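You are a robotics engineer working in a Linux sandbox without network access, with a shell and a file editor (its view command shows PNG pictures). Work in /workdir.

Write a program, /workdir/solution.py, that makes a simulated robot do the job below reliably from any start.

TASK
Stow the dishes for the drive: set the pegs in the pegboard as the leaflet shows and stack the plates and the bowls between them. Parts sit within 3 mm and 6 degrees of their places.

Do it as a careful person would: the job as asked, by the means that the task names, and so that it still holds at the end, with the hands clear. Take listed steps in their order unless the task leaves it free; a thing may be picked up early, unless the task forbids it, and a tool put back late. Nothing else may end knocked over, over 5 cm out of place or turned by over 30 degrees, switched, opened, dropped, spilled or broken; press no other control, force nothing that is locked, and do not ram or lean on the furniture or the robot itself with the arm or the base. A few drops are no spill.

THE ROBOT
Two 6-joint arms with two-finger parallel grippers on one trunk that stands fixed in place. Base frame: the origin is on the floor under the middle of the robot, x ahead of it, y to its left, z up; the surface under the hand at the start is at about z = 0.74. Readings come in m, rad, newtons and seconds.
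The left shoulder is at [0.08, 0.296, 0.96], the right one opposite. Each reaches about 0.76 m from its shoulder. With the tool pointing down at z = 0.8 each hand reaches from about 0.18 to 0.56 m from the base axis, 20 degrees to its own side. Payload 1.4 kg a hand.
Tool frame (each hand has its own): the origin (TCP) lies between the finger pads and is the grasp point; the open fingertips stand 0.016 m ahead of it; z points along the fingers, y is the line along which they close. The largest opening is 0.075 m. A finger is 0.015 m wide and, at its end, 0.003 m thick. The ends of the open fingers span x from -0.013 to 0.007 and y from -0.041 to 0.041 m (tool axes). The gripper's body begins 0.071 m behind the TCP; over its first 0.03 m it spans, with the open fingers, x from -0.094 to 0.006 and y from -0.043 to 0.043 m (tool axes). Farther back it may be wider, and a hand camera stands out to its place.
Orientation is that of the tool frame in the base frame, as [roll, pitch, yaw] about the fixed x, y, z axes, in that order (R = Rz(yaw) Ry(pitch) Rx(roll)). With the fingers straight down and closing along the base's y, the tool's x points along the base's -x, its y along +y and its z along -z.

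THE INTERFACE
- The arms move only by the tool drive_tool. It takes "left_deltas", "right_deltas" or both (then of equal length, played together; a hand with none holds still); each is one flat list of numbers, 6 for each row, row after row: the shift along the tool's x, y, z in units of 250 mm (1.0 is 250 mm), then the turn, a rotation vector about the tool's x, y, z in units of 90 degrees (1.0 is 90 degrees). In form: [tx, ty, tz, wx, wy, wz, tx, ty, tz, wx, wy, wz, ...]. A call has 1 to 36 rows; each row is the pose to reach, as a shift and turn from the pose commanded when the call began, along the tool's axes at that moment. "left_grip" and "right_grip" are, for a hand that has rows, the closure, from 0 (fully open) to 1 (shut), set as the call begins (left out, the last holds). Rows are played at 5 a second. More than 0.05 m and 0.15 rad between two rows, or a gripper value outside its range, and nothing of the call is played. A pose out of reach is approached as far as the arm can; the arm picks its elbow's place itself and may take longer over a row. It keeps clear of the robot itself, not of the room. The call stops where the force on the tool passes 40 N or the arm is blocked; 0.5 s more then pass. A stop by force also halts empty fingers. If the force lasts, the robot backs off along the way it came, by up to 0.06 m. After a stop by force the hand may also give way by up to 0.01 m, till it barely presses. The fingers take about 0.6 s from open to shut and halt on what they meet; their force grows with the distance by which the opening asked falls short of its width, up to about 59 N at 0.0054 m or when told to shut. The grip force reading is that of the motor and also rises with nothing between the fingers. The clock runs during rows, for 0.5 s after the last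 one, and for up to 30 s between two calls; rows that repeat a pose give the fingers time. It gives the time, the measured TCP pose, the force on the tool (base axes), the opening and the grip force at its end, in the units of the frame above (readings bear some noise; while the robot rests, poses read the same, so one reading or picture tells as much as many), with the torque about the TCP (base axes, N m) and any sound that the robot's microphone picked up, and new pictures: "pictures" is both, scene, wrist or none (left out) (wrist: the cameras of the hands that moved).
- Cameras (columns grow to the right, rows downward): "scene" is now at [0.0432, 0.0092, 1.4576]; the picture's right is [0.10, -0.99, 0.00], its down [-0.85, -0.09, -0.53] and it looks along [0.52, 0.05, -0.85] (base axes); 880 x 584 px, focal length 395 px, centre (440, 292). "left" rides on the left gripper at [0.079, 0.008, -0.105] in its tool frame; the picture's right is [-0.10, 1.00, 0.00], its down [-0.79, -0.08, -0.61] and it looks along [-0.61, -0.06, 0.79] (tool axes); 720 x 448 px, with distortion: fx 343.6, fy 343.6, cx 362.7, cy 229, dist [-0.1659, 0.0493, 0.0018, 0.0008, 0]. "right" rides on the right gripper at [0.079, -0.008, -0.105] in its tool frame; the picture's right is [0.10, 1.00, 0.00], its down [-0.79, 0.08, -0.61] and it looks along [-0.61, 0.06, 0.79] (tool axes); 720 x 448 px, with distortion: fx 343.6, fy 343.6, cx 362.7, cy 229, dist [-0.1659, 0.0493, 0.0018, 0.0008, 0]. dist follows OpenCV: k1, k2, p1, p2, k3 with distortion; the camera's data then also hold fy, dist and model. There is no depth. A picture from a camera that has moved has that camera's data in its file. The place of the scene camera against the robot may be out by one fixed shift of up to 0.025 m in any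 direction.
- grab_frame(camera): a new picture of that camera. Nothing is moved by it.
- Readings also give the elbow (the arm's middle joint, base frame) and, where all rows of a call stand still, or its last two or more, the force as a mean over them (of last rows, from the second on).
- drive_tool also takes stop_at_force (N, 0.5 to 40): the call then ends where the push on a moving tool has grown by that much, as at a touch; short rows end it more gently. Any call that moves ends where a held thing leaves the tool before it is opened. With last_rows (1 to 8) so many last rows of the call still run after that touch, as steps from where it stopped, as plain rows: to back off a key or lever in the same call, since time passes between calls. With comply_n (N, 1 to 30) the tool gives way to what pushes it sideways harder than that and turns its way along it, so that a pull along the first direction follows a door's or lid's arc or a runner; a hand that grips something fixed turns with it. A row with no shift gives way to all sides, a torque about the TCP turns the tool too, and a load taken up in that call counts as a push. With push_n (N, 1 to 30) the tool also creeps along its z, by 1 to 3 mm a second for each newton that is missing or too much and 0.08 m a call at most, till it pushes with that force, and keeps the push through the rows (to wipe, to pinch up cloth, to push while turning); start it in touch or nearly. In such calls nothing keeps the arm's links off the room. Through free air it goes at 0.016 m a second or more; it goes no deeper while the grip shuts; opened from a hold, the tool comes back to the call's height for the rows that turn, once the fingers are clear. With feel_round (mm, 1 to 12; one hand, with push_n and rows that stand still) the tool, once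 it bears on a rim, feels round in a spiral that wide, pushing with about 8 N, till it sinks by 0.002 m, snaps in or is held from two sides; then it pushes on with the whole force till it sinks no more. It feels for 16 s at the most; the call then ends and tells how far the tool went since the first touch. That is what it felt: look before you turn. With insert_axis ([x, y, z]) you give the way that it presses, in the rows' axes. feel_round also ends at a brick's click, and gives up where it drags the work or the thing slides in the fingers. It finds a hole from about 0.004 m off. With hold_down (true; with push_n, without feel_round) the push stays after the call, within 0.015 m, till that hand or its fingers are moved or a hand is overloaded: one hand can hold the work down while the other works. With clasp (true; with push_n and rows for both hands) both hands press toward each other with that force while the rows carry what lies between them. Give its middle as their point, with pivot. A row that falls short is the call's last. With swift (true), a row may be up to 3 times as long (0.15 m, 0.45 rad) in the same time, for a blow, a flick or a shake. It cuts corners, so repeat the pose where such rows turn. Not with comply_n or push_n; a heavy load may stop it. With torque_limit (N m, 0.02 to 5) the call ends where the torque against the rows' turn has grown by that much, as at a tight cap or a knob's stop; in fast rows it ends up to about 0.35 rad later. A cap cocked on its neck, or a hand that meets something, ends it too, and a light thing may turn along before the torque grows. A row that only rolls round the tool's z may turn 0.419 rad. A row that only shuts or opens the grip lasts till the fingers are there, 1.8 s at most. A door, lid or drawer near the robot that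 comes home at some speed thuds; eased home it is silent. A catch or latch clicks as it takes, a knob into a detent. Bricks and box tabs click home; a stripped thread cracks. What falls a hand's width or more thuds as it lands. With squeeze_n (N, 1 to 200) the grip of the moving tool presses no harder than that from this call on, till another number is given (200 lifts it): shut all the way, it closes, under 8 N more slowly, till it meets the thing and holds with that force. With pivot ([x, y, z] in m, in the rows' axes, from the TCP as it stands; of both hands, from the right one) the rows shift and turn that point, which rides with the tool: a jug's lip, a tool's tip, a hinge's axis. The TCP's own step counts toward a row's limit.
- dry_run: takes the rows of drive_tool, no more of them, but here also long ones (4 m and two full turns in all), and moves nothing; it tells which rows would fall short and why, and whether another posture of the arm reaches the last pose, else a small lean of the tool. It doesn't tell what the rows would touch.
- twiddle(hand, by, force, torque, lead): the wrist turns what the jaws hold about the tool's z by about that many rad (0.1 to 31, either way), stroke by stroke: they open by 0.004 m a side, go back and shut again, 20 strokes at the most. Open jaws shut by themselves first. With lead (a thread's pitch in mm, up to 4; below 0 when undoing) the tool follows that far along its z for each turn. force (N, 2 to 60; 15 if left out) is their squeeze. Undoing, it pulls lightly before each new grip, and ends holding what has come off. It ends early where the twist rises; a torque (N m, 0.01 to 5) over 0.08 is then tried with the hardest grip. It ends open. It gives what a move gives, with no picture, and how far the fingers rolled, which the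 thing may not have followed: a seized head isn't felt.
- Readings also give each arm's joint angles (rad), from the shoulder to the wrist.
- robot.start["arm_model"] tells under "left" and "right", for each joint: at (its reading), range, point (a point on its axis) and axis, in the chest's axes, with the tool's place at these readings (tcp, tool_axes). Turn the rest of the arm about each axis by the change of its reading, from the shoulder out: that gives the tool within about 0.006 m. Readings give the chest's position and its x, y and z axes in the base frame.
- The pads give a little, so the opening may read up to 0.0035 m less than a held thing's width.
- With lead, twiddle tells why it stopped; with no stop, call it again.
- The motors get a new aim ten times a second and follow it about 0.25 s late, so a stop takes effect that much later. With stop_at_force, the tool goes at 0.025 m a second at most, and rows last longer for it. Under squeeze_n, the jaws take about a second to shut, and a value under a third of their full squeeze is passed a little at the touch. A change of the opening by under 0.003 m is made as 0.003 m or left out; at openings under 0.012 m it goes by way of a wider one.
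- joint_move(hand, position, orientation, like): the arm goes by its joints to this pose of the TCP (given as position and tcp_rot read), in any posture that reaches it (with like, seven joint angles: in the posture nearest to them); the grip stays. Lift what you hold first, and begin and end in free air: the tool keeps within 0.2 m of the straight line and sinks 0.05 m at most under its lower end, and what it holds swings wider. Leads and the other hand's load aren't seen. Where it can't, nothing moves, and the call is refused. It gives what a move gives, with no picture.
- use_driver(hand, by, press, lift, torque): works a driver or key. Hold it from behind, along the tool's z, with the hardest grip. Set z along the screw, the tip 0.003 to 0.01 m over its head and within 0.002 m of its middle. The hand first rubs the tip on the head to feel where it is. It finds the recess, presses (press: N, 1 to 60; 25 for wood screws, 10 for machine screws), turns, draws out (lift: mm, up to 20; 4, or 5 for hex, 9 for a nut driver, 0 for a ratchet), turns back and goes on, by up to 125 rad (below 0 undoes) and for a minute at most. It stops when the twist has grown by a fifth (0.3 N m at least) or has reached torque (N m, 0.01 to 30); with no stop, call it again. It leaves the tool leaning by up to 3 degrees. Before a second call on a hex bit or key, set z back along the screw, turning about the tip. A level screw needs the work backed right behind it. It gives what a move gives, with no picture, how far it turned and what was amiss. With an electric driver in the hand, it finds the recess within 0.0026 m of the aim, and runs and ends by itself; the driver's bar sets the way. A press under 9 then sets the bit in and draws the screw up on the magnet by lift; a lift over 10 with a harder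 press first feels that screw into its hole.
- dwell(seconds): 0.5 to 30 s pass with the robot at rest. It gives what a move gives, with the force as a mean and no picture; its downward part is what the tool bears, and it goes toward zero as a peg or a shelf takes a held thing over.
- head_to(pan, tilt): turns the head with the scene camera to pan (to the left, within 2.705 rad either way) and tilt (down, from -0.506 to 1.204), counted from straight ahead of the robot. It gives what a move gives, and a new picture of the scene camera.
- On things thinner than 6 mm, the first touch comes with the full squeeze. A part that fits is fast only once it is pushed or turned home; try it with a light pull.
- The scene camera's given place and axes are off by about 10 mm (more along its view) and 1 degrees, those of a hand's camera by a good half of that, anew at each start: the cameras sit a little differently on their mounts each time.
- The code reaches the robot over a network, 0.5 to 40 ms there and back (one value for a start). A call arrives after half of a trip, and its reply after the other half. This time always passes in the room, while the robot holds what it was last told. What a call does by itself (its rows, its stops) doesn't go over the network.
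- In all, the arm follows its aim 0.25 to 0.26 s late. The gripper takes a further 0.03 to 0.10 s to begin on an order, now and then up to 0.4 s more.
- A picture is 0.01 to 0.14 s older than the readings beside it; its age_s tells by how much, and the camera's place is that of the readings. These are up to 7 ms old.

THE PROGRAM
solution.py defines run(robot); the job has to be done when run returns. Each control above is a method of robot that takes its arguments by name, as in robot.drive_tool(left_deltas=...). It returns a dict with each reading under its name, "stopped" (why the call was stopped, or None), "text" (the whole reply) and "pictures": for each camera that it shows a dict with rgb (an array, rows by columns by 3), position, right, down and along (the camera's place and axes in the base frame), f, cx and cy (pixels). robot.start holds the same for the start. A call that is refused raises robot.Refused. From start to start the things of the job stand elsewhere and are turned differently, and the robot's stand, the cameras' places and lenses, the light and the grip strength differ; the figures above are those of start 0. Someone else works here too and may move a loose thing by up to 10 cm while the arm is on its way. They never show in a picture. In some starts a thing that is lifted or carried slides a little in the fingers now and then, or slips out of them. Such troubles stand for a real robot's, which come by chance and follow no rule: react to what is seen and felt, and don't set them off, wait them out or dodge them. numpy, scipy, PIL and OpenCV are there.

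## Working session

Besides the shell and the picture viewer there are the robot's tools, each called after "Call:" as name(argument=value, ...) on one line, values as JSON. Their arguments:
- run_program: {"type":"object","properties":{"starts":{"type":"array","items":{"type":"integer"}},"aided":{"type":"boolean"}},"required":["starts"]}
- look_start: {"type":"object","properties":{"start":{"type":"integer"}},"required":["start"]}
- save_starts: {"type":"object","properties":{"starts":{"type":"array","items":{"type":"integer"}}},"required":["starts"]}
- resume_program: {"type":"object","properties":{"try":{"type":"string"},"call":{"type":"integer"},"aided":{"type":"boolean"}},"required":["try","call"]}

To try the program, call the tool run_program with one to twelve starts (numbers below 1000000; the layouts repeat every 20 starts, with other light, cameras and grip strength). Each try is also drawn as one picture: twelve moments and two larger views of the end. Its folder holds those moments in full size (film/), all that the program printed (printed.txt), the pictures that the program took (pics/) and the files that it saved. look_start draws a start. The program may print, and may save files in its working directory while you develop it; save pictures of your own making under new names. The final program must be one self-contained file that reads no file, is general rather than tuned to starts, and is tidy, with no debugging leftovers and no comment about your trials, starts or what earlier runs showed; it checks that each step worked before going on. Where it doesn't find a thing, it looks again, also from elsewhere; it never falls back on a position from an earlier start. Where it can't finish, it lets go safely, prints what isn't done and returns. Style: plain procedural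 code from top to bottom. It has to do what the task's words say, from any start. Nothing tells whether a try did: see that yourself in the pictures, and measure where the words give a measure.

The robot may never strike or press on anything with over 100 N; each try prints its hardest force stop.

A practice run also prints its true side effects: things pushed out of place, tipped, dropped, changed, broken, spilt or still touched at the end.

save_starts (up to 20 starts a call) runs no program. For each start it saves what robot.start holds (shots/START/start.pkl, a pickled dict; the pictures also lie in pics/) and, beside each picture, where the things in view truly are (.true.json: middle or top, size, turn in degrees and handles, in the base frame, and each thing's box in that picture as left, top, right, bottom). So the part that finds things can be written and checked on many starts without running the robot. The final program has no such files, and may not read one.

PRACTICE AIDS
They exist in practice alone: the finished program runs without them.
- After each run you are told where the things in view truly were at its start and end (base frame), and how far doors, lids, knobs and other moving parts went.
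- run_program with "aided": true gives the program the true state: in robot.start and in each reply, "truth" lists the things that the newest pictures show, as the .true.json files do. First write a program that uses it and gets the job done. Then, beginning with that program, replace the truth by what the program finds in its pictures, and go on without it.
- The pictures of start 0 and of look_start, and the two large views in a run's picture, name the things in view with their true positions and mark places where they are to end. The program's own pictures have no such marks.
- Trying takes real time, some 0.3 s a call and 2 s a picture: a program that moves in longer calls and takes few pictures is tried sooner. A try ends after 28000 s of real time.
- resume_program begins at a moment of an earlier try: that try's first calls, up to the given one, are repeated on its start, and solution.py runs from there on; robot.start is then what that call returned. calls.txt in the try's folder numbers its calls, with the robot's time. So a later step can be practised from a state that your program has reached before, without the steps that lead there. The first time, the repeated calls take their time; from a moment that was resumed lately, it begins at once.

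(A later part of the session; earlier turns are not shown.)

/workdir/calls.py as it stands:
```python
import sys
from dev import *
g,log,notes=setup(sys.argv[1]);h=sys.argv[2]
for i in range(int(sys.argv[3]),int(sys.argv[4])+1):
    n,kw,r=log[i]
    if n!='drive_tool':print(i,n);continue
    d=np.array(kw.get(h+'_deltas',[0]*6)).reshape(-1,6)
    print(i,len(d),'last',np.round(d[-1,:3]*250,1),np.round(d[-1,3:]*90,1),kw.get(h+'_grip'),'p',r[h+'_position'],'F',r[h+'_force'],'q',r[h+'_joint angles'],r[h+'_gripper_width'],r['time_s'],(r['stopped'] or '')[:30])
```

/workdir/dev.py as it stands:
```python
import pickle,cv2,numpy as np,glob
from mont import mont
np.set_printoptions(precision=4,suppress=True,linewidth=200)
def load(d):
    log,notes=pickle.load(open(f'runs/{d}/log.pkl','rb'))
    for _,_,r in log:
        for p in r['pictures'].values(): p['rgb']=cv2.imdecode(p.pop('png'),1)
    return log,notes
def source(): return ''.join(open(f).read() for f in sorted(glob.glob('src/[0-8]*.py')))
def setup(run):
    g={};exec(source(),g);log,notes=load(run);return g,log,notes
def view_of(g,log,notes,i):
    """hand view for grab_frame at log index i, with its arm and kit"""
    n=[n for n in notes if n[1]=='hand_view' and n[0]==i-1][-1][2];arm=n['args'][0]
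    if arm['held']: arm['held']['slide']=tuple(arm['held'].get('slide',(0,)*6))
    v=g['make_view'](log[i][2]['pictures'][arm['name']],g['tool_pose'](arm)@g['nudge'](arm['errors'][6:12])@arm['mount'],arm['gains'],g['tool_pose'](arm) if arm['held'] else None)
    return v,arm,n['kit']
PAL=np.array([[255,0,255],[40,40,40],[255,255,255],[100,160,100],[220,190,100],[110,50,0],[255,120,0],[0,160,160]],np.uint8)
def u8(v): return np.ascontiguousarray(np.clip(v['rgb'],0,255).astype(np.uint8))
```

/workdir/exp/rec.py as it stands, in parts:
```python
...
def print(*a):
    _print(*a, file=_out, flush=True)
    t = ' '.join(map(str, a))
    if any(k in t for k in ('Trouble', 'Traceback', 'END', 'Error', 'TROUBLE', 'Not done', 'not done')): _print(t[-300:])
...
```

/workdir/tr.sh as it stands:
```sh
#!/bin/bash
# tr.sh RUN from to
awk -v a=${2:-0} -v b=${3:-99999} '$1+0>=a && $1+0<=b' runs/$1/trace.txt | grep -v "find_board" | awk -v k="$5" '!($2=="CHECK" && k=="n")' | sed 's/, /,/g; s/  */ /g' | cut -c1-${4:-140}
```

Call:
run_program(starts=[10,30,50,19,26,27,28,34,35,36,37,38], aided=true)

```text
start 10: the program ran to its end; ended at 832 s after 640 calls; force stops 0; side effects: none; picture: runs/025_start10/film.png
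truly, at the start (base frame, m): dish pegboard middle [0.676, 0.056, 0.747], turned -84.0 degrees; short peg middle [0.495, 0.224, 0.771], turned -99.0 degrees; short peg middle [0.483, 0.145, 0.771], turned -99.0 degrees; short peg middle [0.477, 0.105, 0.771], turned -99.0 degrees; short peg middle [0.458, -0.013, 0.771], turned -99.0 degrees; tall peg middle [0.489, 0.185, 0.786], turned -99.0 degrees; tall peg middle [0.471, 0.066, 0.786], turned -99.0 degrees; tall peg middle [0.464, 0.026, 0.786], turned -99.0 degrees; tall peg middle [0.452, -0.053, 0.786], turned -99.0 degrees; camping plate middle [0.521, 0.377, 0.755], turned -80.0 degrees; camping plate middle [0.727, 0.383, 0.755], turned -95.0 degrees; camping bowl middle [0.471, -0.194, 0.764], turned -81.0 degrees; camping bowl middle [0.649, -0.322, 0.764], turned -93.0 degrees; camping bowl middle [0.692, -0.193, 0.764], turned -86.0 degrees; door side cookie middle [0.54, -0.515, 0.801], turned -90.0 degrees; window side cookie middle [0.615, -0.515, 0.801], turned 90.0 degrees
truly, at the end (base frame, m): dish pegboard middle [0.605, 0.064, 0.747], turned -102.0 degrees; short peg middle [0.668, 0.072, 0.769], turned -111.0 degrees; short peg middle [0.55, 0.096, 0.769], turned -74.0 degrees; short peg middle [0.693, 0.189, 0.769], turned -84.0 degrees; short peg middle [0.574, 0.214, 0.77], turned -101.0 degrees; tall peg middle [0.652, -0.007, 0.784], turned -118.0 degrees; tall peg middle [0.582, 0.049, 0.784], turned -92.0 degrees; tall peg middle [0.596, -0.077, 0.784], turned -109.0 degrees; tall peg middle [0.526, -0.021, 0.784], turned -92.0 degrees; camping plate middle [0.618, 0.144, 0.769], turned -134.0 degrees; camping plate middle [0.62, 0.144, 0.778], turned -162.0 degrees; camping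 bowl middle [0.589, -0.014, 0.778], turned -92.0 degrees; camping bowl middle [0.589, -0.015, 0.788], turned -61.0 degrees; camping bowl middle [0.589, -0.014, 0.798], turned -83.0 degrees; door side cookie middle [0.54, -0.515, 0.801], turned -90.0 degrees
Trouble: the short peg is not seen in the hand
END t=832 real=1374

start 30: the program ran to its end; ended at 711 s after 522 calls; force stops 0; side effects: none; picture: runs/025_start30/film.png
truly, at the start (base frame, m): dish pegboard middle [0.676, 0.056, 0.747], turned -84.0 degrees; short peg middle [0.495, 0.224, 0.771], turned -99.0 degrees; short peg middle [0.483, 0.145, 0.771], turned -99.0 degrees; short peg middle [0.477, 0.105, 0.771], turned -99.0 degrees; short peg middle [0.458, -0.013, 0.771], turned -99.0 degrees; tall peg middle [0.489, 0.184, 0.786], turned -99.0 degrees; tall peg middle [0.471, 0.066, 0.786], turned -99.0 degrees; tall peg middle [0.464, 0.026, 0.786], turned -99.0 degrees; tall peg middle [0.452, -0.053, 0.786], turned -99.0 degrees; camping plate middle [0.521, 0.377, 0.755], turned -80.0 degrees; camping plate middle [0.727, 0.382, 0.755], turned -95.0 degrees; camping bowl middle [0.471, -0.194, 0.764], turned -81.0 degrees; camping bowl middle [0.648, -0.323, 0.764], turned -93.0 degrees; camping bowl middle [0.692, -0.193, 0.764], turned -86.0 degrees; peg holder middle [0.474, 0.086, 0.748], turned -99.0 degrees; door side cookie middle [0.54, -0.515, 0.801], turned -90.0 degrees
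truly, at the end (base frame, m): dish pegboard middle [0.608, 0.063, 0.747], turned -101.0 degrees; short peg middle [0.671, 0.071, 0.769], turned -102.0 degrees; short peg middle [0.553, 0.094, 0.769], turned -105.0 degrees; short peg middle [0.694, 0.189, 0.769], turned -86.0 degrees; short peg middle [0.575, 0.212, 0.769], turned -102.0 degrees; tall peg middle [0.656, -0.008, 0.784], turned -121.0 degrees; tall peg middle [0.531, -0.024, 0.784], turned -111.0 degrees; tall peg middle [0.601, -0.079, 0.784], turned -112.0 degrees; tall peg middle [0.584, 0.047, 0.784], turned -75.0 degrees; camping plate middle [0.623, 0.142, 0.769], turned -130.0 degrees; camping plate middle [0.622, 0.141, 0.778], turned -155.0 degrees; camping bowl middle [0.592, -0.016, 0.778], turned -92.0 degrees; camping bowl middle [0.592, -0.017, 0.788], turned -60.0 degrees; camping bowl middle [0.592, -0.016, 0.798], turned -86.0 degrees; door side cookie middle [0.54, -0.515, 0.801], turned -90.0 degrees
END t=711 real=1080

start 50: the program ran to its end; ended at 711 s after 506 calls; force stops 0; side effects: none; picture: runs/025_start50/film.png
truly, at the start (base frame, m): dish pegboard middle [0.676, 0.056, 0.747], turned -84.0 degrees; short peg middle [0.495, 0.224, 0.771], turned -99.0 degrees; short peg middle [0.483, 0.145, 0.771], turned -99.0 degrees; short peg middle [0.477, 0.105, 0.771], turned -99.0 degrees; short peg middle [0.458, -0.013, 0.771], turned -99.0 degrees; tall peg middle [0.489, 0.185, 0.786], turned -99.0 degrees; tall peg middle [0.471, 0.066, 0.786], turned -99.0 degrees; tall peg middle [0.464, 0.026, 0.786], turned -99.0 degrees; tall peg middle [0.452, -0.053, 0.786], turned -99.0 degrees; camping plate middle [0.521, 0.377, 0.755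], turned -80.0 degrees; camping plate middle [0.727, 0.383, 0.755], turned -95.0 degrees; camping bowl middle [0.471, -0.194, 0.764], turned -81.0 degrees; camping bowl middle [0.649, -0.322, 0.764], turned -93.0 degrees; camping bowl middle [0.692, -0.193, 0.764], turned -86.0 degrees; peg holder middle [0.474, 0.086, 0.748], turned -99.0 degrees
truly, at the end (base frame, m): dish pegboard middle [0.608, 0.055, 0.747], turned -101.0 degrees; short peg middle [0.671, 0.064, 0.769], turned -110.0 degrees; short peg middle [0.552, 0.086, 0.769], turned -103.0 degrees; short peg middle [0.693, 0.181, 0.769], turned -83.0 degrees; short peg middle [0.576, 0.204, 0.769], turned -100.0 degrees; tall peg middle [0.656, -0.015, 0.784], turned -119.0 degrees; tall peg middle [0.584, 0.04, 0.784], turned -100.0 degrees; tall peg middle [0.601, -0.086, 0.784], turned -110.0 degrees; tall peg middle [0.53, -0.031, 0.784], turned -101.0 degrees; camping plate middle [0.624, 0.134, 0.769], turned -128.0 degrees; camping plate middle [0.623, 0.134, 0.778], turned -153.0 degrees; camping bowl middle [0.592, -0.023, 0.778], turned -92.0 degrees; camping bowl middle [0.592, -0.024, 0.788], turned -61.0 degrees; camping bowl middle [0.593, -0.023, 0.798], turned -85.0 degrees; door side cookie middle [0.54, -0.515, 0.801], turned -90.0 degrees
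END t=711 real=1069

start 19: the program ran to its end; ended at 626 s after 449 calls; force stops 0; side effects: none; picture: runs/025_start19/film.png
truly, at the start (base frame, m): dish pegboard middle [0.621, 0.085, 0.747], turned -95.0 degrees; short peg middle [0.402, 0.233, 0.771], turned -80.0 degrees; short peg middle [0.416, 0.154, 0.771], turned -80.0 degrees; short peg middle [0.423, 0.115, 0.771], turned -80.0 degrees; short peg middle [0.444, -0.003, 0.771], turned -80.0 degrees; tall peg middle [0.409, 0.194, 0.786], turned -80.0 degrees; tall peg middle [0.43, 0.075, 0.786], turned -80.0 degrees; tall peg middle [0.437, 0.036, 0.786], turned -80.0 degrees; tall peg middle [0.451, -0.043, 0.786], turned -80.0 degrees; camping plate middle [0.457, 0.358, 0.755], turned -82.0 degrees; camping plate middle [0.643, 0.361, 0.755], turned -78.0 degrees; camping bowl middle [0.503, -0.189, 0.764], turned 165.0 degrees; camping bowl middle [0.557, -0.34, 0.764], turned -161.0 degrees; camping bowl middle [0.663, -0.193, 0.764], turned -65.0 degrees; peg holder middle [0.427, 0.095, 0.748], turned -80.0 degrees
truly, at the end (base frame, m): dish pegboard middle [0.621, 0.085, 0.747], turned -95.0 degrees; short peg middle [0.683, 0.099, 0.769], turned -87.0 degrees; short peg middle [0.574, 0.229, 0.769], turned -41.0 degrees; short peg middle [0.694, 0.218, 0.769], turned -77.0 degrees; short peg middle [0.564, 0.11, 0.769], turned -113.0 degrees; tall peg middle [0.676, 0.019, 0.784], turned -87.0 degrees; tall peg middle [0.553, -0.009, 0.784], turned -77.0 degrees; tall peg middle [0.629, -0.056, 0.784], turned -104.0 degrees; tall peg middle [0.6, 0.066, 0.784], turned -50.0 degrees; camping plate middle [0.629, 0.164, 0.769], turned -127.0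 degrees; camping plate middle [0.629, 0.165, 0.778], turned -113.0 degrees; camping bowl middle [0.615, 0.005, 0.778], turned 160.0 degrees; camping bowl middle [0.615, 0.005, 0.798], turned -125.0 degrees; camping bowl middle [0.615, 0.005, 0.788], turned -63.0 degrees; door side cookie middle [0.49, -0.515, 0.801], turned -90.0 degrees; window side cookie middle [0.565, -0.515, 0.801], turned 90.0 degrees
END t=626 real=964

start 26: the program ran to its end; ended at 625 s after 460 calls; force stops 0; side effects: none; picture: runs/025_start26/film.png
truly, at the start (base frame, m): dish pegboard middle [0.582, 0.03, 0.747], turned -94.0 degrees; short peg middle [0.42, 0.175, 0.771], turned -90.0 degrees; short peg middle [0.42, 0.095, 0.771], turned -90.0 degrees; short peg middle [0.42, 0.055, 0.771], turned -90.0 degrees; short peg middle [0.421, -0.065, 0.771], turned -90.0 degrees; tall peg middle [0.42, 0.135, 0.786], turned -90.0 degrees; tall peg middle [0.42, 0.015, 0.786], turned -90.0 degrees; tall peg middle [0.421, -0.025, 0.786], turned -90.0 degrees; tall peg middle [0.421, -0.105, 0.786], turned -90.0 degrees; camping plate middle [0.433, 0.342, 0.755], turned -86.0 degrees; camping plate middle [0.63, 0.306, 0.755], turned -84.0 degrees; camping bowl middle [0.384, -0.275, 0.764], turned -83.0 degrees; camping bowl middle [0.595, -0.354, 0.764], turned -101.0 degrees; camping bowl middle [0.555, -0.226, 0.764], turned -83.0 degrees; peg holder middle [0.42, 0.035, 0.748], turned -90.0 degrees; door side cookie middle [0.44, -0.565, 0.801], turned -90.0 degrees
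truly, at the end (base frame, m): dish pegboard middle [0.582, 0.03, 0.747], turned -94.0 degrees; short peg middle [0.643, 0.046, 0.769], turned -91.0 degrees; short peg middle [0.531, 0.174, 0.769], turned -49.0 degrees; short peg middle [0.651, 0.166, 0.769], turned -84.0 degrees; short peg middle [0.523, 0.054, 0.769], turned -66.0 degrees; tall peg middle [0.592, -0.111, 0.784], turned -120.0 degrees; tall peg middle [0.515, -0.066, 0.784], turned -103.0 degrees; tall peg middle [0.638, -0.034, 0.784], turned -102.0 degrees; tall peg middle [0.561, 0.011, 0.784], turned -84.0 degrees; camping plate middle [0.588, 0.11, 0.769], turned -127.0 degrees; camping plate middle [0.588, 0.109, 0.778], turned -114.0 degrees; camping bowl middle [0.577, -0.05, 0.788], turned -58.0 degrees; camping bowl middle [0.577, -0.05, 0.798], turned -60.0 degrees; camping bowl middle [0.577, -0.051, 0.778], turned -51.0 degrees; door side cookie middle [0.44, -0.565, 0.801], turned -90.0 degrees; window side cookie middle [0.515, -0.565, 0.801], turned 90.0 degrees
END t=625 real=968

start 27: the program ran to its end; ended at 640 s after 480 calls; force stops 0; side effects: none; picture: runs/025_start27/film.png
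truly, at the start (base frame, m): dish pegboard middle [0.52, 0.137, 0.747], turned -91.0 degrees; short peg middle [0.35, 0.256, 0.771], turned -86.0 degrees; short peg middle [0.355, 0.176, 0.771], turned -86.0 degrees; short peg middle [0.358, 0.137, 0.771], turned -86.0 degrees; short peg middle [0.367, 0.017, 0.771], turned -86.0 degrees; tall peg middle [0.353, 0.216, 0.786], turned -86.0 degrees; tall peg middle [0.361, 0.097, 0.786], turned -86.0 degrees; tall peg middle [0.364, 0.057, 0.786], turned -86.0 degrees; tall peg middle [0.37, -0.023, 0.786], turned -86.0 degrees; camping plate middle [0.379, 0.413, 0.755], turned -87.0 degrees; camping plate middle [0.629, 0.4, 0.755], turned -87.0 degrees; camping bowl middle [0.331, -0.157, 0.764], turned -90.0 degrees; camping bowl middle [0.505, -0.283, 0.764], turned -95.0 degrees; camping bowl middle [0.496, -0.132, 0.764], turned -90.0 degrees; door side cookie middle [0.39, -0.465, 0.801], turned -90.0 degrees; window side cookie middle [0.465, -0.465, 0.801], turned 90.0 degrees
truly, at the end (base frame, m): dish pegboard middle [0.521, 0.137, 0.747], turned -91.0 degrees; short peg middle [0.461, 0.159, 0.769], turned -105.0 degrees; short peg middle [0.463, 0.278, 0.769], turned -42.0 degrees; short peg middle [0.581, 0.156, 0.769], turned -60.0 degrees; short peg middle [0.583, 0.276, 0.769], turned -88.0 degrees; tall peg middle [0.5, 0.118, 0.784], turned -78.0 degrees; tall peg middle [0.579, 0.076, 0.784], turned -78.0 degrees; tall peg middle [0.459, 0.038, 0.784], turned -87.0 degrees; tall peg middle [0.537, -0.003, 0.784], turned -79.0 degrees; camping plate middle [0.523, 0.217, 0.769], turned -141.0 degrees; camping plate middle [0.523, 0.217, 0.778], turned -122.0 degrees; camping bowl middle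 [0.518, 0.059, 0.778], turned -82.0 degrees; camping bowl middle [0.519, 0.058, 0.798], turned -62.0 degrees; camping bowl middle [0.518, 0.058, 0.788], turned -111.0 degrees; door side cookie middle [0.39, -0.465, 0.801], turned -90.0 degrees; window side cookie middle [0.465, -0.465, 0.801], turned 90.0 degrees
END t=640 real=1047

start 28: the program ran to its end; ended at 734 s after 543 calls; force stops 0; side effects: none; picture: runs/025_start28/film.png
truly, at the start (base frame, m): dish pegboard middle [0.59, -0.025, 0.747], turned -92.0 degrees; short peg middle [0.377, 0.127, 0.771], turned -88.0 degrees; short peg middle [0.381, 0.047, 0.771], turned -88.0 degrees; short peg middle [0.382, 0.008, 0.771], turned -88.0 degrees; short peg middle [0.388, -0.112, 0.771], turned -88.0 degrees; tall peg middle [0.379, 0.087, 0.786], turned -88.0 degrees; tall peg middle [0.384, -0.032, 0.786], turned -88.0 degrees; tall peg middle [0.386, -0.072, 0.786], turned -88.0 degrees; tall peg middle [0.389, -0.152, 0.786], turned -88.0 degrees; camping plate middle [0.389, 0.248, 0.755], turned -93.0 degrees; camping plate middle [0.59, 0.313, 0.755], turned 158.0 degrees; camping bowl middle [0.382, -0.305, 0.764], turned -92.0 degrees; camping bowl middle [0.529, -0.41, 0.764], turned -71.0 degrees; camping bowl middle [0.577, -0.276, 0.764], turned -79.0 degrees; peg holder middle [0.383, -0.012, 0.748], turned -88.0 degrees
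truly, at the end (base frame, m): dish pegboard middle [0.59, -0.025, 0.747], turned -92.0 degrees; short peg middle [0.655, 0.113, 0.769], turned -81.0 degrees; short peg middle [0.531, -0.003, 0.769], turned -90.0 degrees; short peg middle [0.535, 0.117, 0.769], turned -63.0 degrees; short peg middle [0.651, -0.007, 0.769], turned -64.0 degrees; tall peg middle [0.605, -0.166, 0.784], turned -126.0 degrees; tall peg middle [0.569, -0.045, 0.784], turned -99.0 degrees; tall peg middle [0.648, -0.087, 0.784], turned -108.0 degrees; tall peg middle [0.526, -0.123, 0.784], turned -90.0 degrees; camping plate middle [0.591, 0.056, 0.769], turned -115.0 degrees; camping plate middle [0.592, 0.056, 0.778], turned 116.0 degrees; camping bowl middle [0.588, -0.106, 0.798], turned -66.0 degrees; camping bowl middle [0.588, -0.104, 0.788], turned -27.0 degrees; camping bowl middle [0.587, -0.105, 0.778], turned -77.0 degrees; door side cookie middle [0.44, -0.615, 0.801], turned -90.0 degrees; window side cookie middle [0.515, -0.615, 0.801], turned 90.0 degrees
END t=734 real=1195

start 34: the program ran to its end; ended at 573 s after 425 calls; force stops 0; side effects: none; picture: runs/025_start34/film.png
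truly, at the start (base frame, m): dish pegboard middle [0.568, 0.118, 0.747], turned -91.0 degrees; short peg middle [0.358, 0.25, 0.771], turned -83.0 degrees; short peg middle [0.368, 0.171, 0.771], turned -83.0 degrees; short peg middle [0.373, 0.131, 0.771], turned -83.0 degrees; short peg middle [0.387, 0.012, 0.771], turned -83.0 degrees; tall peg middle [0.363, 0.21, 0.786], turned -83.0 degrees; tall peg middle [0.377, 0.091, 0.786], turned -83.0 degrees; tall peg middle [0.382, 0.051, 0.786], turned -83.0 degrees; tall peg middle [0.392, -0.028, 0.786], turned -83.0 degrees; camping plate middle [0.422, 0.456, 0.755], turned -105.0 degrees; camping plate middle [0.6, 0.395, 0.755], turned -90.0 degrees; camping bowl middle [0.393, -0.126, 0.764], turned -84.0 degrees; camping bowl middle [0.46, -0.272, 0.764], turned 144.0 degrees; camping bowl middle [0.648, -0.14, 0.764], turned -118.0 degrees; door side cookie middle [0.44, -0.465, 0.801], turned -90.0 degrees; peg holder middle [0.375, 0.111, 0.748], turned -83.0 degrees
truly, at the end (base frame, m): dish pegboard middle [0.568, 0.118, 0.747], turned -91.0 degrees; short peg middle [0.629, 0.136, 0.769], turned -77.0 degrees; short peg middle [0.512, 0.259, 0.769], turned -40.0 degrees; short peg middle [0.632, 0.256, 0.769], turned -40.0 degrees; short peg middle [0.509, 0.139, 0.769], turned -58.0 degrees; tall peg middle [0.548, 0.099, 0.784], turned -76.0 degrees; tall peg middle [0.627, 0.056, 0.784], turned -67.0 degrees; tall peg middle [0.505, 0.02, 0.784], turned -76.0 degrees; tall peg middle [0.584, -0.023, 0.784], turned -68.0 degrees; camping plate middle [0.571, 0.198, 0.778], turned -161.0 degrees; camping plate middle [0.57, 0.198, 0.769], turned -117.0 degrees; camping bowl middle [0.567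, 0.039, 0.778], turned -92.0 degrees; camping bowl middle [0.567, 0.038, 0.798], turned 177.0 degrees; camping bowl middle [0.567, 0.038, 0.788], turned -103.0 degrees; door side cookie middle [0.44, -0.465, 0.801], turned -90.0 degrees; window side cookie middle [0.515, -0.465, 0.801], turned 90.0 degrees
END t=573 real=879

start 35: the program ran to its end; ended at 717 s after 509 calls; force stops 0; side effects: none; picture: runs/025_start35/film.png
truly, at the start (base frame, m): dish pegboard middle [0.475, 0.01, 0.747], turned -88.0 degrees; short peg middle [0.33, 0.139, 0.771], turned -93.0 degrees; short peg middle [0.325, 0.059, 0.771], turned -93.0 degrees; short peg middle [0.323, 0.02, 0.771], turned -93.0 degrees; short peg middle [0.317, -0.1, 0.771], turned -93.0 degrees; tall peg middle [0.327, 0.099, 0.786], turned -93.0 degrees; tall peg middle [0.321, -0.02, 0.786], turned -93.0 degrees; tall peg middle [0.319, -0.06, 0.786], turned -93.0 degrees; tall peg middle [0.314, -0.14, 0.786], turned -93.0 degrees; camping plate middle [0.371, 0.332, 0.755], turned -76.0 degrees; camping plate middle [0.597, 0.275, 0.755], turned -89.0 degrees; camping bowl middle [0.42, -0.251, 0.764], turned -93.0 degrees; camping bowl middle [0.369, -0.387, 0.764], turned 111.0 degrees; camping bowl middle [0.545, -0.235, 0.764], turned -90.0 degrees; peg holder middle [0.322, 0.0, 0.748], turned -93.0 degrees
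truly, at the end (base frame, m): dish pegboard middle [0.475, 0.01, 0.747], turned -88.0 degrees; short peg middle [0.535, 0.032, 0.769], turned -74.0 degrees; short peg middle [0.531, 0.152, 0.769], turned -56.0 degrees; short peg middle [0.411, 0.148, 0.769], turned -65.0 degrees; short peg middle [0.415, 0.028, 0.769], turned -83.0 degrees; tall peg middle [0.456, -0.011, 0.784], turned -116.0 degrees; tall peg middle [0.418, -0.092, 0.784], turned -115.0 degrees; tall peg middle [0.537, -0.049, 0.784], turned -115.0 degrees; tall peg middle [0.499, -0.13, 0.784], turned -112.0 degrees; camping plate middle [0.474, 0.089, 0.778], turned -138.0 degrees; camping plate middle [0.474, 0.09, 0.769], turned -115.0 degrees; camping bowl middle [0.478, -0.069, 0.788], turned -123.0 degrees; camping bowl middle [0.479, -0.068, 0.778], turned 147.0 degrees; camping bowl middle [0.478, -0.07, 0.798], turned -98.0 degrees; door side cookie middle [0.39, -0.565, 0.801], turned -90.0 degrees; window side cookie middle [0.465, -0.565, 0.801], turned 90.0 degrees
Trouble: the right arm was held up (stopped in row 15 (right hand): the held thing left the tool; the commanded pose is now the measured one)
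Trouble: the bowl is not where it was
END t=717 real=1177

start 36: the program ran to its end; ended at 1435 s after 1101 calls; force stops 0; side effects: none; picture: runs/025_start36/film.png
truly, at the start (base frame, m): dish pegboard middle [0.534, -0.043, 0.747], turned -86.0 degrees; short peg middle [0.386, 0.083, 0.771], turned -93.0 degrees; short peg middle [0.382, 0.003, 0.771], turned -93.0 degrees; short peg middle [0.381, -0.037, 0.771], turned -93.0 degrees; short peg middle [0.375, -0.156, 0.771], turned -93.0 degrees; tall peg middle [0.384, 0.043, 0.786], turned -93.0 degrees; tall peg middle [0.379, -0.077, 0.786], turned -93.0 degrees; tall peg middle [0.377, -0.116, 0.786], turned -93.0 degrees; tall peg middle [0.373, -0.196, 0.786], turned -93.0 degrees; camping plate middle [0.402, 0.269, 0.755], turned -86.0 degrees; camping plate middle [0.599, 0.227, 0.755], turned 85.0 degrees; camping bowl middle [0.41, -0.289, 0.764], turned -91.0 degrees; camping bowl middle [0.504, -0.429, 0.764], turned 38.0 degrees; camping bowl middle [0.602, -0.286, 0.764], turned -92.0 degrees; peg holder middle [0.38, -0.057, 0.748], turned -93.0 degrees
truly, at the end (base frame, m): dish pegboard middle [0.539, -0.042, 0.747], turned -85.0 degrees; short peg middle [0.598, -0.018, 0.769], turned -89.0 degrees; short peg middle [0.468, 0.093, 0.769], turned -70.0 degrees; short peg middle [0.588, 0.103, 0.769], turned -61.0 degrees; short peg middle [0.478, -0.027, 0.769], turned -53.0 degrees; tall peg middle [0.488, -0.147, 0.784], turned -112.0 degrees; tall peg middle [0.521, -0.063, 0.784], turned -92.0 degrees; tall peg middle [0.607, -0.094, 0.786], turned -112.0 degrees; tall peg middle [0.571, -0.18, 0.784], turned -98.0 degrees; camping plate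 middle [0.534, 0.038, 0.769], turned -100.0 degrees; camping plate middle [0.533, 0.037, 0.778], turned 61.0 degrees; camping bowl middle [0.553, -0.117, 0.778], turned -45.0 degrees; camping bowl middle [0.555, -0.117, 0.788], turned 57.0 degrees; camping bowl middle [0.555, -0.119, 0.798], turned -59.0 degrees; door side cookie middle [0.44, -0.615, 0.801], turned -90.0 degrees; window side cookie middle [0.515, -0.615, 0.801], turned 90.0 degrees
Trouble: the right arm was held up (stopped in row 19 (right hand): the held thing left the tool; the commanded pose is now the measured one)
Trouble: the bowl could not be lined up
Trouble: the bowl could not be lined up
Trouble: the bowl could not be lined up
Trouble: the bowl could not be lined up
Trouble: the bowl is not seen in its place
Trouble: the bowl is not where it was
Trouble: the bowl is not where it was
Trouble: the bowl is not where it was
Trouble: the bowl is not where it was
Not done: 2 x bowl not placed
END t=1435 real=3116

start 37: the program ran to its end; ended at 602 s after 443 calls; force stops 0; side effects: none; picture: runs/025_start37/film.png
truly, at the start (base frame, m): dish pegboard middle [0.52, 0.117, 0.747], turned -99.0 degrees; short peg middle [0.31, 0.235, 0.771], turned -81.0 degrees; short peg middle [0.322, 0.156, 0.771], turned -81.0 degrees; short peg middle [0.328, 0.116, 0.771], turned -81.0 degrees; short peg middle [0.346, -0.002, 0.771], turned -81.0 degrees; tall peg middle [0.316, 0.196, 0.786], turned -81.0 degrees; tall peg middle [0.334, 0.077, 0.786], turned -81.0 degrees; tall peg middle [0.34, 0.037, 0.786], turned -81.0 degrees; tall peg middle [0.352, -0.042, 0.786], turned -81.0 degrees; camping plate middle [0.349, 0.415, 0.755], turned -93.0 degrees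; camping plate middle [0.551, 0.433, 0.755], turned -92.0 degrees; camping bowl middle [0.378, -0.139, 0.764], turned -87.0 degrees; camping bowl middle [0.548, -0.282, 0.764], turned -169.0 degrees; camping bowl middle [0.572, -0.134, 0.764], turned -82.0 degrees; door side cookie middle [0.39, -0.465, 0.801], turned -90.0 degrees; window side cookie middle [0.465, -0.465, 0.801], turned 90.0 degrees
truly, at the end (base frame, m): dish pegboard middle [0.52, 0.116, 0.747], turned -99.0 degrees; short peg middle [0.482, 0.264, 0.769], turned -144.0 degrees; short peg middle [0.464, 0.145, 0.769], turned -62.0 degrees; short peg middle [0.583, 0.127, 0.769], turned -53.0 degrees; short peg middle [0.601, 0.246, 0.769], turned -44.0 degrees; tall peg middle [0.497, 0.1, 0.784], turned -72.0 degrees; tall peg middle [0.519, -0.025, 0.784], turned -81.0 degrees; tall peg middle [0.446, 0.027, 0.784], turned -72.0 degrees; tall peg middle [0.571, 0.048, 0.784], turned -63.0 degrees; camping plate middle [0.532, 0.196, 0.769], turned -165.0 degrees; camping plate middle [0.532, 0.196, 0.778], turned -153.0 degrees; camping bowl middle [0.508, 0.038, 0.778], turned -41.0 degrees; camping bowl middle [0.508, 0.038, 0.798], turned -143.0 degrees; camping bowl middle [0.508, 0.037, 0.788], turned -65.0 degrees; door side cookie middle [0.39, -0.465, 0.801], turned -90.0 degrees; window side cookie middle [0.465, -0.465, 0.801], turned 90.0 degrees
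END t=602 real=946

start 38: the program ran to its end; ended at 699 s after 536 calls; force stops 0; side effects: none; picture: runs/025_start38/film.png
truly, at the start (base frame, m): dish pegboard middle [0.456, 0.173, 0.747], turned -80.0 degrees; short peg middle [0.246, 0.32, 0.771], turned -86.0 degrees; short peg middle [0.252, 0.24, 0.771], turned -86.0 degrees; short peg middle [0.254, 0.2, 0.771], turned -86.0 degrees; short peg middle [0.263, 0.08, 0.771], turned -86.0 degrees; tall peg middle [0.249, 0.28, 0.786], turned -86.0 degrees; tall peg middle [0.257, 0.16, 0.786], turned -86.0 degrees; tall peg middle [0.26, 0.12, 0.786], turned -86.0 degrees; tall peg middle [0.265, 0.04, 0.786], turned -86.0 degrees; camping plate middle [0.318, 0.495, 0.755], turned -94.0 degrees; camping plate middle [0.503, 0.493, 0.755], turned -93.0 degrees; camping bowl middle [0.291, -0.075, 0.764], turned -86.0 degrees; camping bowl middle [0.326, -0.229, 0.764], turned 43.0 degrees; camping bowl middle [0.497, -0.088, 0.764], turned -87.0 degrees; peg holder middle [0.256, 0.18, 0.748], turned -86.0 degrees
truly, at the end (base frame, m): dish pegboard middle [0.456, 0.173, 0.747], turned -80.0 degrees; short peg middle [0.372, 0.301, 0.769], turned -136.0 degrees; short peg middle [0.393, 0.183, 0.769], turned -58.0 degrees; short peg middle [0.49, 0.322, 0.769], turned -133.0 degrees; short peg middle [0.511, 0.204, 0.769], turned 24.0 degrees; tall peg middle [0.525, 0.125, 0.784], turned -39.0 degrees; tall peg middle [0.414, 0.064, 0.784], turned -67.0 degrees; tall peg middle [0.439, 0.15, 0.784], turned -47.0 degrees; tall peg middle [0.501, 0.039, 0.784], turned -60.0 degrees; camping plate middle [0.441, 0.253, 0.769], turned -153.0 degrees; camping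 plate middle [0.442, 0.252, 0.778], turned -139.0 degrees; camping bowl middle [0.47, 0.096, 0.778], turned -64.0 degrees; camping bowl middle [0.47, 0.095, 0.798], turned 64.0 degrees; camping bowl middle [0.47, 0.096, 0.788], turned -85.0 degrees; door side cookie middle [0.34, -0.415, 0.801], turned -90.0 degrees; window side cookie middle [0.415, -0.415, 0.801], turned 90.0 degrees
END t=699 real=1116
```

```bash
cd /workdir && python3 ev.py 025; grep -a "Trouble\|=====\|check_place\|!!" runs/025_start36/trace.txt | cut -c1-130 | tail -42
```

```text
025_start10 pegs 8 max 1.1 z [769, 770, 784] | 3.7@15 2.0@24 (-2.7,0.8) | 0.2@24 1.1@34 0.2@44 (0.2,-0.3)
025_start19 pegs 8 max 0.8 z [769, 784] | 0.2@15 0.9@24 (0.2,0.4) | 0.6@24 0.6@34 0.6@44 (0.5,0.3)
025_start26 pegs 8 max 0.7 z [769, 784] | 1.0@15 1.2@24 (1.0,-0.3) | 1.3@24 0.6@34 0.6@44 (0.6,-0.5)
025_start27 pegs 8 max 0.7 z [769, 784] | 1.1@15 1.1@24 (1.0,-0.2) | 2.0@24 1.1@34 0.8@44 (-0.5,1.1)
025_start28 pegs 8 max 0.7 z [769, 784] | 2.2@15 1.4@24 (-1.4,1.1) | 0.2@24 1.3@34 1.3@44 (0.5,0.1)
025_start30 pegs 8 max 0.8 z [769, 784] | 0.7@15 1.3@24 (-0.8,0.0) | 1.0@24 1.6@34 1.0@44 (-0.9,-0.7)
025_start34 pegs 8 max 0.8 z [769, 784] | 0.6@15 0.6@24 (-0.0,0.3) | 1.6@24 1.0@34 1.0@44 (1.0,0.6)
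025_start35 pegs 8 max 0.6 z [769, 784] | 1.1@15 1.3@24 (1.1,-0.2) | 2.6@24 1.3@34 0.5@44 (0.8,1.2)
025_start36 pegs 8 max 3.7 z [769, 784, 786] | 1.0@15 0.9@24 (0.5,-0.5) | 8.1@24 9.9@34 9.1@44 (8.4,3.2)
025_start37 pegs 8 max 0.6 z [769, 784] | 0.6@15 0.6@24 (-0.5,0.4) | 0.7@24 0.5@34 0.7@44 (-0.3,0.2)
025_start38 pegs 8 max 1.1 z [769, 784] | 0.9@15 0.6@24 (0.1,0.2) | 1.3@24 1.3@34 0.4@44 (0.5,0.8)
025_start50 pegs 8 max 0.9 z [769, 784] | 0.9@15 0.1@24 (0.4,0.2) | 0.7@24 1.1@34 0.3@44 (-0.4,-0.2)
79    check_place fault 0.10
79 transfer ======== short t=127 real=181
111    check_place fault 0.16
111 transfer ======== short t=168 real=242
142    check_place fault 0.05
142 transfer ======== tall t=213 real=306
162    check_place fault 0.10
162 transfer ======== tall t=242 real=351
190    check_place fault 0.22
190 transfer ======== tall t=278 real=405
222    check_place fault 0.13
222 transfer ======== tall t=317 real=464
250    check_place fault 0.17
250 transfer ======== plate t=352 real=521
296    check_place fault 0.29
296 transfer ======== plate t=413 real=619
338    check_place fault 0.17
338 transfer ======== bowl t=462 real=701
384    check_place fault 0.48
384 transfer ======== bowl t=523 real=802
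393 !! stopped in row 19 (right hand): the held thing left the tool; the commanded pose is now the measured one []
Trouble: the right arm was held up (stopped in row 19 (right hand): the held thing left the tool; the commanded pose is now the me
405 transfer ======== bowl t=556 real=855
500    check_place fault 3.40
594    check_place fault 2.17
Trouble: the bowl could not be lined up
694 transfer ======== bowl t=910 real=1783
Trouble: the bowl could not be lined up
782 transfer ======== bowl t=1020 real=2079
Trouble: the bowl could not be lined up
871 transfer ======== bowl t=1129 real=2375
Trouble: the bowl could not be lined up
958 transfer ======== bowl t=1238 real=2683
Trouble: the bowl is not seen in its place
1057 transfer ======== bowl t=1362 real=3008
Trouble: the bowl is not where it was
1070 transfer ======== bowl t=1383 real=3039
Trouble: the bowl is not where it was
1083 transfer ======== bowl t=1403 real=3073
Trouble: the bowl is not where it was
1096 transfer ======== bowl t=1423 real=3104
Trouble: the bowl is not where it was
```

```bash
cd /workdir && ./tr.sh 025_start36 380 502 125 | grep -v "settle\|find_upright [0-9]*$" | head -75; cat show.py
```

```text
380 lower (751.0,'off',2.7,[541.0,-144.5,753.7])
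380 let_go [540.6,-145.0,801.5]
382 set_fingers (34.3,0.1)
384 track_board ([1.0,-0.5,1.0],[-0.0,-0.1,0.0])
384 CHECK [0.9,0.5,0.3] [-0.6,0.0] 0.76
384 check_place fault 0.48
384 transfer ======== bowl t=523 real=802
384 plan ('right',1.3,[503.9,-448.1,787.9],[540.5,-141.9,811.8],-9.0)
387 find_upright [[-3.4,-4.0,0.6]]
391 set_fingers (2.2,58.9)
393 !! stopped in row 19 (right hand): the held thing left the tool; the commanded pose is now the measured one []
393 draw_back 
395 set_fingers (34.0,0.1)
405 survey [('b',[601.1,-304.5])]
405 transfer ======== bowl t=556 real=855
405 plan ('right',1.9,[601.1,-304.5,788.2],[540.5,-141.9,811.8],-9.0)
408 find_upright [[-1.1,-3.4,-0.6]]
414 set_fingers (2.0,58.9)
420 track_board ([1.3,-1.2,1.7],[0.0,-0.0,-0.5])
420 sight ('thing',[1.6,2.9,-4.1],'axis',[0.2,-0.9],'hold',[1.6,-44.2,26.4],0.55)
423 track_board ([-0.0,-0.5,-0.4],[-0.1,-0.1,0.0])
423 sight ('thing',[0.5,0.0,-2.0],'axis',[0.5,-0.1],'hold',[1.6,-44.3,26.4],0.55)
424 track_board ([-0.0,-0.0,-0.1],[-0.0,-0.0,-0.0])
424 sight ('thing',[0.7,-0.2,12.7],'axis',[-0.1,0.4],'hold',[1.6,-44.3,26.4],0.56)
430 track_board ([-0.7,2.0,0.1],[-0.1,-0.0,0.2])
430 sight ('thing',[-2.1,-0.6,-1.2],'axis',[1.2,-0.2],'hold',[1.7,-44.1,26.3],0.55)
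434 track_board ([0.4,-1.3,0.1],[0.0,0.0,-0.1])
434 sight ('thing',[-0.3,0.2,-1.7],'axis',[0.8,-0.4],'hold',[1.6,-44.1,26.4],0.53)
435 track_board ([-0.0,0.0,0.0],[0.0,0.0,-0.0])
435 sight ('thing',[-0.2,-0.2,12.9],'axis',[-0.2,0.2],'hold',[1.7,-44.1,26.4],0.55)
440 track_board ([-0.9,0.7,-2.5],[0.1,0.1,0.2])
440 sight ('thing',[1.8,0.1,7.1],'axis',[-0.0,0.6],'hold',[1.7,-44.0,26.2],0.56)
445 track_board ([0.6,0.8,0.9],[0.2,0.1,0.0])
445 sight ('thing',[2.1,1.4,6.9],'axis',[-0.3,1.0],'hold',[1.7,-44.1,26.2],0.56)
450 track_board ([-1.0,0.1,-1.5],[-0.0,0.1,0.1])
450 sight ('thing',[2.6,2.0,6.8],'axis',[-0.4,1.4],'hold',[1.7,-44.2,26.0],0.56)
459 track_board ([0.3,0.2,1.7],[-0.0,0.0,0.0])
459 sight ('thing',[3.1,3.2,7.3],'axis',[-0.7,2.2],'hold',[1.6,-44.2,26.2],0.55)
468 track_board ([0.1,-0.5,-0.4],[0.0,-0.0,-0.0])
468 sight ('thing',[3.6,3.5,7.3],'axis',[-0.7,2.7],'hold',[1.6,-44.3,26.3],0.55)
477 track_board ([0.6,-0.3,0.3],[-0.1,-0.1,-0.1])
477 sight ('thing',[3.7,3.4,7.5],'axis',[-0.4,3.2],'hold',[1.6,-44.3,26.2],0.57)
486 track_board ([-0.9,0.8,-0.2],[0.1,0.1,0.1])
486 sight ('thing',[4.2,3.4,7.3],'axis',[-0.2,3.4],'hold',[1.6,-44.3,26.2],0.57)
494 let_go [544.9,-137.2,824.2]
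496 set_fingers (34.0,0.0)
498 track_board ([0.8,0.8,1.8],[-0.1,-0.1,0.1])
498 CHECK [-0.5,-1.5,10.1] [-0.4,-0.1] 0.91
500 track_board ([0.1,-0.7,0.1],[-0.0,-0.0,-0.0])
500 CHECK [-0.5,-1.5,10.1] [-0.4,0.0] 0.93
500 check_place fault 3.40
import sys
from dev import *
g,log,notes=setup(sys.argv[1]);ims=[];lab=[]
cl='-c' in sys.argv
for a in sys.argv[2:]:
    if a=='-c':continue
    i=int(a);P=log[i][2]['pictures']
    if 'scene' in P: ims.append(P['scene']['rgb'][100:548,100:820]);lab.append(a);continue
    v,arm,kit=view_of(g,log,notes,i);ims.append(u8(v));lab.append(a)
    if cl: ims.append(PAL[v['classes']]);lab.append(a)
mont(ims,2 if len(ims)<5 else 3,'tmp/a.png',1 if len(ims)<5 else .8,lab)
```

```bash
cd /workdir && cat > slips.py <<'E'
import sys,glob,pickle,numpy as np
for d in sorted(glob.glob('runs/0*')):
    try: t=open(d+'/trace.txt').read()
    except: continue
    if 'left the tool' not in t: continue
    log,notes=pickle.load(open(d+'/log.pkl','rb'))
    for i,(n,kw,r) in enumerate(log):
        if 'left the tool' in (r.get('stopped') or ''):
            h='left' if 'left_deltas' in kw else 'right';D=np.array(kw[h+'_deltas']).reshape(-1,6)
            j=max(k for k in range(i) if log[k][1].get(h+'_grip')==1.0)
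            print(d[5:],i,r['stopped'][:18],len(D),'grip at',log[j][2][h+'_position'],'t+%.1f'%(r['time_s']-log[j][2]['time_s']),'from',log[i-1][2].get(h+'_position'),'to',r[h+'_position'],'w',log[j][2][h+'_gripper_width'],r[h+'_gripper_width'])
            T=[x['truth'] for _,_,x in log[i:] if 'truth' in x and 'scene' in x['pictures']]
            if T: print('    ',[(t['name'][-5:],t['centre'],t['tilt']) for t in T[0] if 'camping' in t['name'] or t['tilt']>3])
E
python3 slips.py | cut -c1-330; python3 calls.py 025_start36 right 391 395 | cut -c1-200; python3 - <<'E'
import pickle
log,notes=pickle.load(open('/workdir/runs/025_start36/log.pkl','rb'));print(log[393][2]['text'][:700])
E
```

```text
019_start11 426 stopped in row 5 ( 21 grip at [0.4572, -0.342, 0.7921] t+3.7 from [0.4547, -0.3424, 0.8112] to [0.4561, -0.3416, 0.8619] w 0.0022 0.0
     [('plate', [0.527, 0.113, 0.778], 0), ('plate', [0.526, 0.113, 0.769], 0), (' bowl', [0.326, -0.26, 0.764], 0), (' bowl', [0.474, -0.374, 0.764], 0), (' bowl', [0.581, -0.229, 0.764], 0)]
019_start14 294 stopped in row 5 ( 5 grip at [0.3484, 0.4745, 0.7752] t+2.3 from [0.3484, 0.4745, 0.7752] to [0.3506, 0.4765, 0.7974] w 0.0019 0.0
     [('plate', [0.427, 0.456, 0.755], 0), ('plate', [0.569, 0.198, 0.769], 0), (' bowl', [0.393, -0.126, 0.764], 0), (' bowl', [0.46, -0.272, 0.764], 0), (' bowl', [0.648, -0.14, 0.764], 0)]
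021_start18 259 stopped in row 5 ( 15 grip at [0.477, 0.4251, 0.7716] t+3.7 from [0.4766, 0.4247, 0.7905] to [0.4803, 0.4249, 0.8435] w 0.0023 0.0
     [('plate', [0.318, 0.495, 0.755], 0), ('plate', [0.505, 0.493, 0.755], 0), (' bowl', [0.291, -0.075, 0.764], 0), (' bowl', [0.326, -0.228, 0.764], 0), (' bowl', [0.497, -0.088, 0.764], 0)]
021_start18 305 stopped in row 6 ( 15 grip at [0.435, 0.5048, 0.7753] t+4.0 from [0.4362, 0.5051, 0.7936] to [0.4421, 0.5088, 0.8555] w 0.0016 0.0
     [('plate', [0.441, 0.253, 0.769], 0), ('plate', [0.508, 0.5, 0.755], 0), (' bowl', [0.291, -0.075, 0.764], 0), (' bowl', [0.326, -0.228, 0.764], 0), (' bowl', [0.497, -0.088, 0.764], 0)]
025_start35 370 stopped in row 15  17 grip at [0.3749, -0.221, 0.7919] t+5.6 from [0.3764, -0.2206, 0.8098] to [0.4275, -0.0694, 0.8994] w 0.0021 0.0
     [('l peg', [0.502, -0.127, 0.786], 6), ('plate', [0.474, 0.089, 0.778], 0), ('plate', [0.474, 0.09, 0.769], 0), (' bowl', [0.436, -0.149, 0.781], 15), (' bowl', [0.478, -0.068, 0.778], 0), (' bowl', [0.545, -0.235, 0.764], 0)]
025_start36 393 stopped in row 19  20 grip at [0.4789, -0.3862, 0.7975] t+6.5 from [0.4792, -0.3862, 0.8165] to [0.4961, -0.0889, 0.9082] w 0.0022 0.0
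     [('plate', [0.53, 0.037, 0.769], 0), ('plate', [0.529, 0.036, 0.778], 0), (' bowl', [0.542, -0.122, 0.778], 0), (' bowl', [0.542, -0.121, 0.788], 0), (' bowl', [0.602, -0.286, 0.764], 0)]
391 4 last [-0.2  0.2 -0. ] [-0. -0. -0.] 1.0 p [0.4789, -0.3862, 0.7975] F [-0.2, 0.3, 2.6] q [-0.037, 0.593, 0.0, 1.904, 0.229, 1.848, -0.644] 0.0022 534.8 
392 5 last [-15.7 -24.  -33.8] [ 1.7 -2.2  0.8] None p [0.4792, -0.3862, 0.8165] F [-0.2, 0.1, -5.0] q [-0.037, 0.548, 0.0, 1.888, 0.288, 1.848, -0.644] 0.002 536.4 
393 20 last [-183.5  198.5 -141.6] [ -6.  -13.1 -26.6] None p [0.4961, -0.0889, 0.9082] F [0.5, -0.5, -0.2] q [0.602, 0.609, 0.0, 1.393, 0.709, 1.883, -0.552] 0.0 541.3 stopped in row 19 (right hand)
394 2 last [-0.1 -0.1 -0.1] [ 0. -0.  0.] None p [0.4961, -0.0889, 0.9082] F [-0.1, 0.1, 0.0] q [0.602, 0.609, 0.0, 1.393, 0.709, 1.883, -0.552] 0.0 542.2 
395 4 last [0. 0. 0.] [0. 0. 0.] 0.5466666666666666 p [0.4961, -0.089, 0.9082] F [0.4, 0.0, -0.3] q [0.602, 0.609, 0.0, 1.393, 0.709, 1.883, -0.552] 0.034 543.8 
time_s: 541.3
left_position: [0.1798, 0.3947, 1.0018]
left_tcp_rot: [-3.122, 0.014, -2.508]
left_force: [1.4, -0.7, 0.1]
left_ft_torque: [0.01, 0.03, -0.01]
left_gripper_width: 0.0335
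left_gripper_force: 0.2
left_joint angles: [-0.679, -0.295, 0.0, 1.986, 1.438, 1.552, -0.045]
left_elbow: [0.016, 0.264, 1.213]
right_position: [0.4961, -0.0889, 0.9082]
right_tcp_rot: [-2.656, 0.211, -2.003]
right_force: [0.5, -0.5, -0.2]
right_ft_torque: [-0.02, 0.01, -0.02]
right_gripper_width: 0.0
right_gripper_force: 43.7
right_joint angles: [0.602, 0.609, 0.0, 1.393, 0.709, 1.883, -0.552]
right_elbow: [0.201, -0.203, 1.1761]
right joints allow a turn about the tool's z of: [2.618, -1.396]
chest position: 
```

```bash
cd /workdir && grep -a "Trouble\|=====\|CHECK\|!!" runs/025_start10/trace.txt | cut -c1-110 | sed -n '/plate/,$p' | head -12; cat > tr2.py <<'E'
import sys,pickle,numpy as np
log,notes=pickle.load(open(f'runs/{sys.argv[1]}/log.pkl','rb'));last=None
for i in range(int(sys.argv[2]),min(int(sys.argv[3]),len(log))):
    r=log[i][2]
    if 'truth' in r and r['pictures']:
        T=[(t['name'][-5:],*np.round(np.array(t['centre'])*1000).astype(int).tolist(),t['tilt']) for t in r['truth'] if any(k in t['name'] for k in sys.argv[4:])]
        new=[t for t in T if t not in (last or [])];last=(last or [])+new
        if new: print(i,*new)
E
python3 tr2.py 025_start10 330 640 plate pegboard "short" | cut -c1-200
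```

```text
351 transfer ======== plate t=481 real=734
389    CHECK [1.3, 0.2, -0.3] [-0.3, -0.1] 0.83
389 transfer ======== plate t=527 real=812
433    CHECK [-2.0, 4.0, -0.4] [-0.2, -0.0] 0.96
435    CHECK [-2.0, 4.1, -0.4] [-0.2, -0.0] 0.79
473    CHECK [-3.9, 1.2, -0.3] [-0.2, 0.0] 0.94
475    CHECK [-3.7, 1.1, -0.4] [-0.2, 0.0] 0.8
516    CHECK [-1.9, 0.8, -0.3] [-0.2, 0.0] 0.91
518    CHECK [-1.7, 0.8, -0.2] [-0.2, 0.1] 0.78
518 transfer ======== bowl t=676 real=1107
563    CHECK [-0.1, -0.4, 0.0] [-0.3, -0.2] 0.7
563 transfer ======== bowl t=734 real=1210
332 ('board', 605, 64, 747, 0) ('t peg', 668, 72, 769, 0) ('t peg', 550, 96, 769, 0) ('t peg', 692, 189, 769, 0) ('t peg', 575, 213, 769, 0) ('plate', 521, 377, 755, 0) ('plate', 727, 383, 755, 0)
361 ('plate', 621, 147, 802, 1)
363 ('plate', 618, 146, 800, 1)
367 ('plate', 623, 141, 803, 2)
376 ('plate', 623, 143, 785, 1)
380 ('plate', 622, 143, 770, 0)
383 ('plate', 623, 143, 771, 1)
389 ('plate', 622, 143, 769, 0)
401 ('plate', 617, 148, 810, 1)
403 ('plate', 618, 148, 808, 0)
405 ('plate', 623, 143, 815, 3)
413 ('plate', 619, 143, 806, 2)
417 ('plate', 622, 143, 796, 2)
425 ('plate', 621, 143, 783, 2)
429 ('plate', 621, 143, 783, 1)
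433 ('t peg', 574, 215, 770, 5) ('plate', 621, 149, 769, 0) ('plate', 620, 147, 778, 0)
443 ('plate', 620, 148, 769, 0) ('plate', 619, 148, 808, 1)
445 ('plate', 618, 148, 809, 0)
449 ('plate', 623, 142, 817, 3)
454 ('plate', 622, 144, 809, 2)
460 ('plate', 622, 142, 795, 2)
468 ('t peg', 574, 214, 770, 1) ('plate', 621, 146, 769, 0) ('plate', 621, 144, 779, 1)
473 ('t peg', 574, 215, 770, 4) ('plate', 618, 146, 769, 0) ('plate', 618, 145, 778, 0)
483 ('plate', 616, 145, 769, 0) ('plate', 615, 145, 809, 2)
485 ('plate', 617, 143, 809, 1)
490 ('plate', 626, 143, 813, 3)
498 ('plate', 622, 143, 794, 1)
506 ('t peg', 574, 214, 770, 3) ('plate', 617, 145, 769, 0) ('plate', 620, 143, 783, 1)
512 ('t peg', 693, 189, 769, 0) ('plate', 618, 144, 769, 0) ('plate', 620, 144, 779, 1)
516 ('plate', 620, 144, 778, 0)
```

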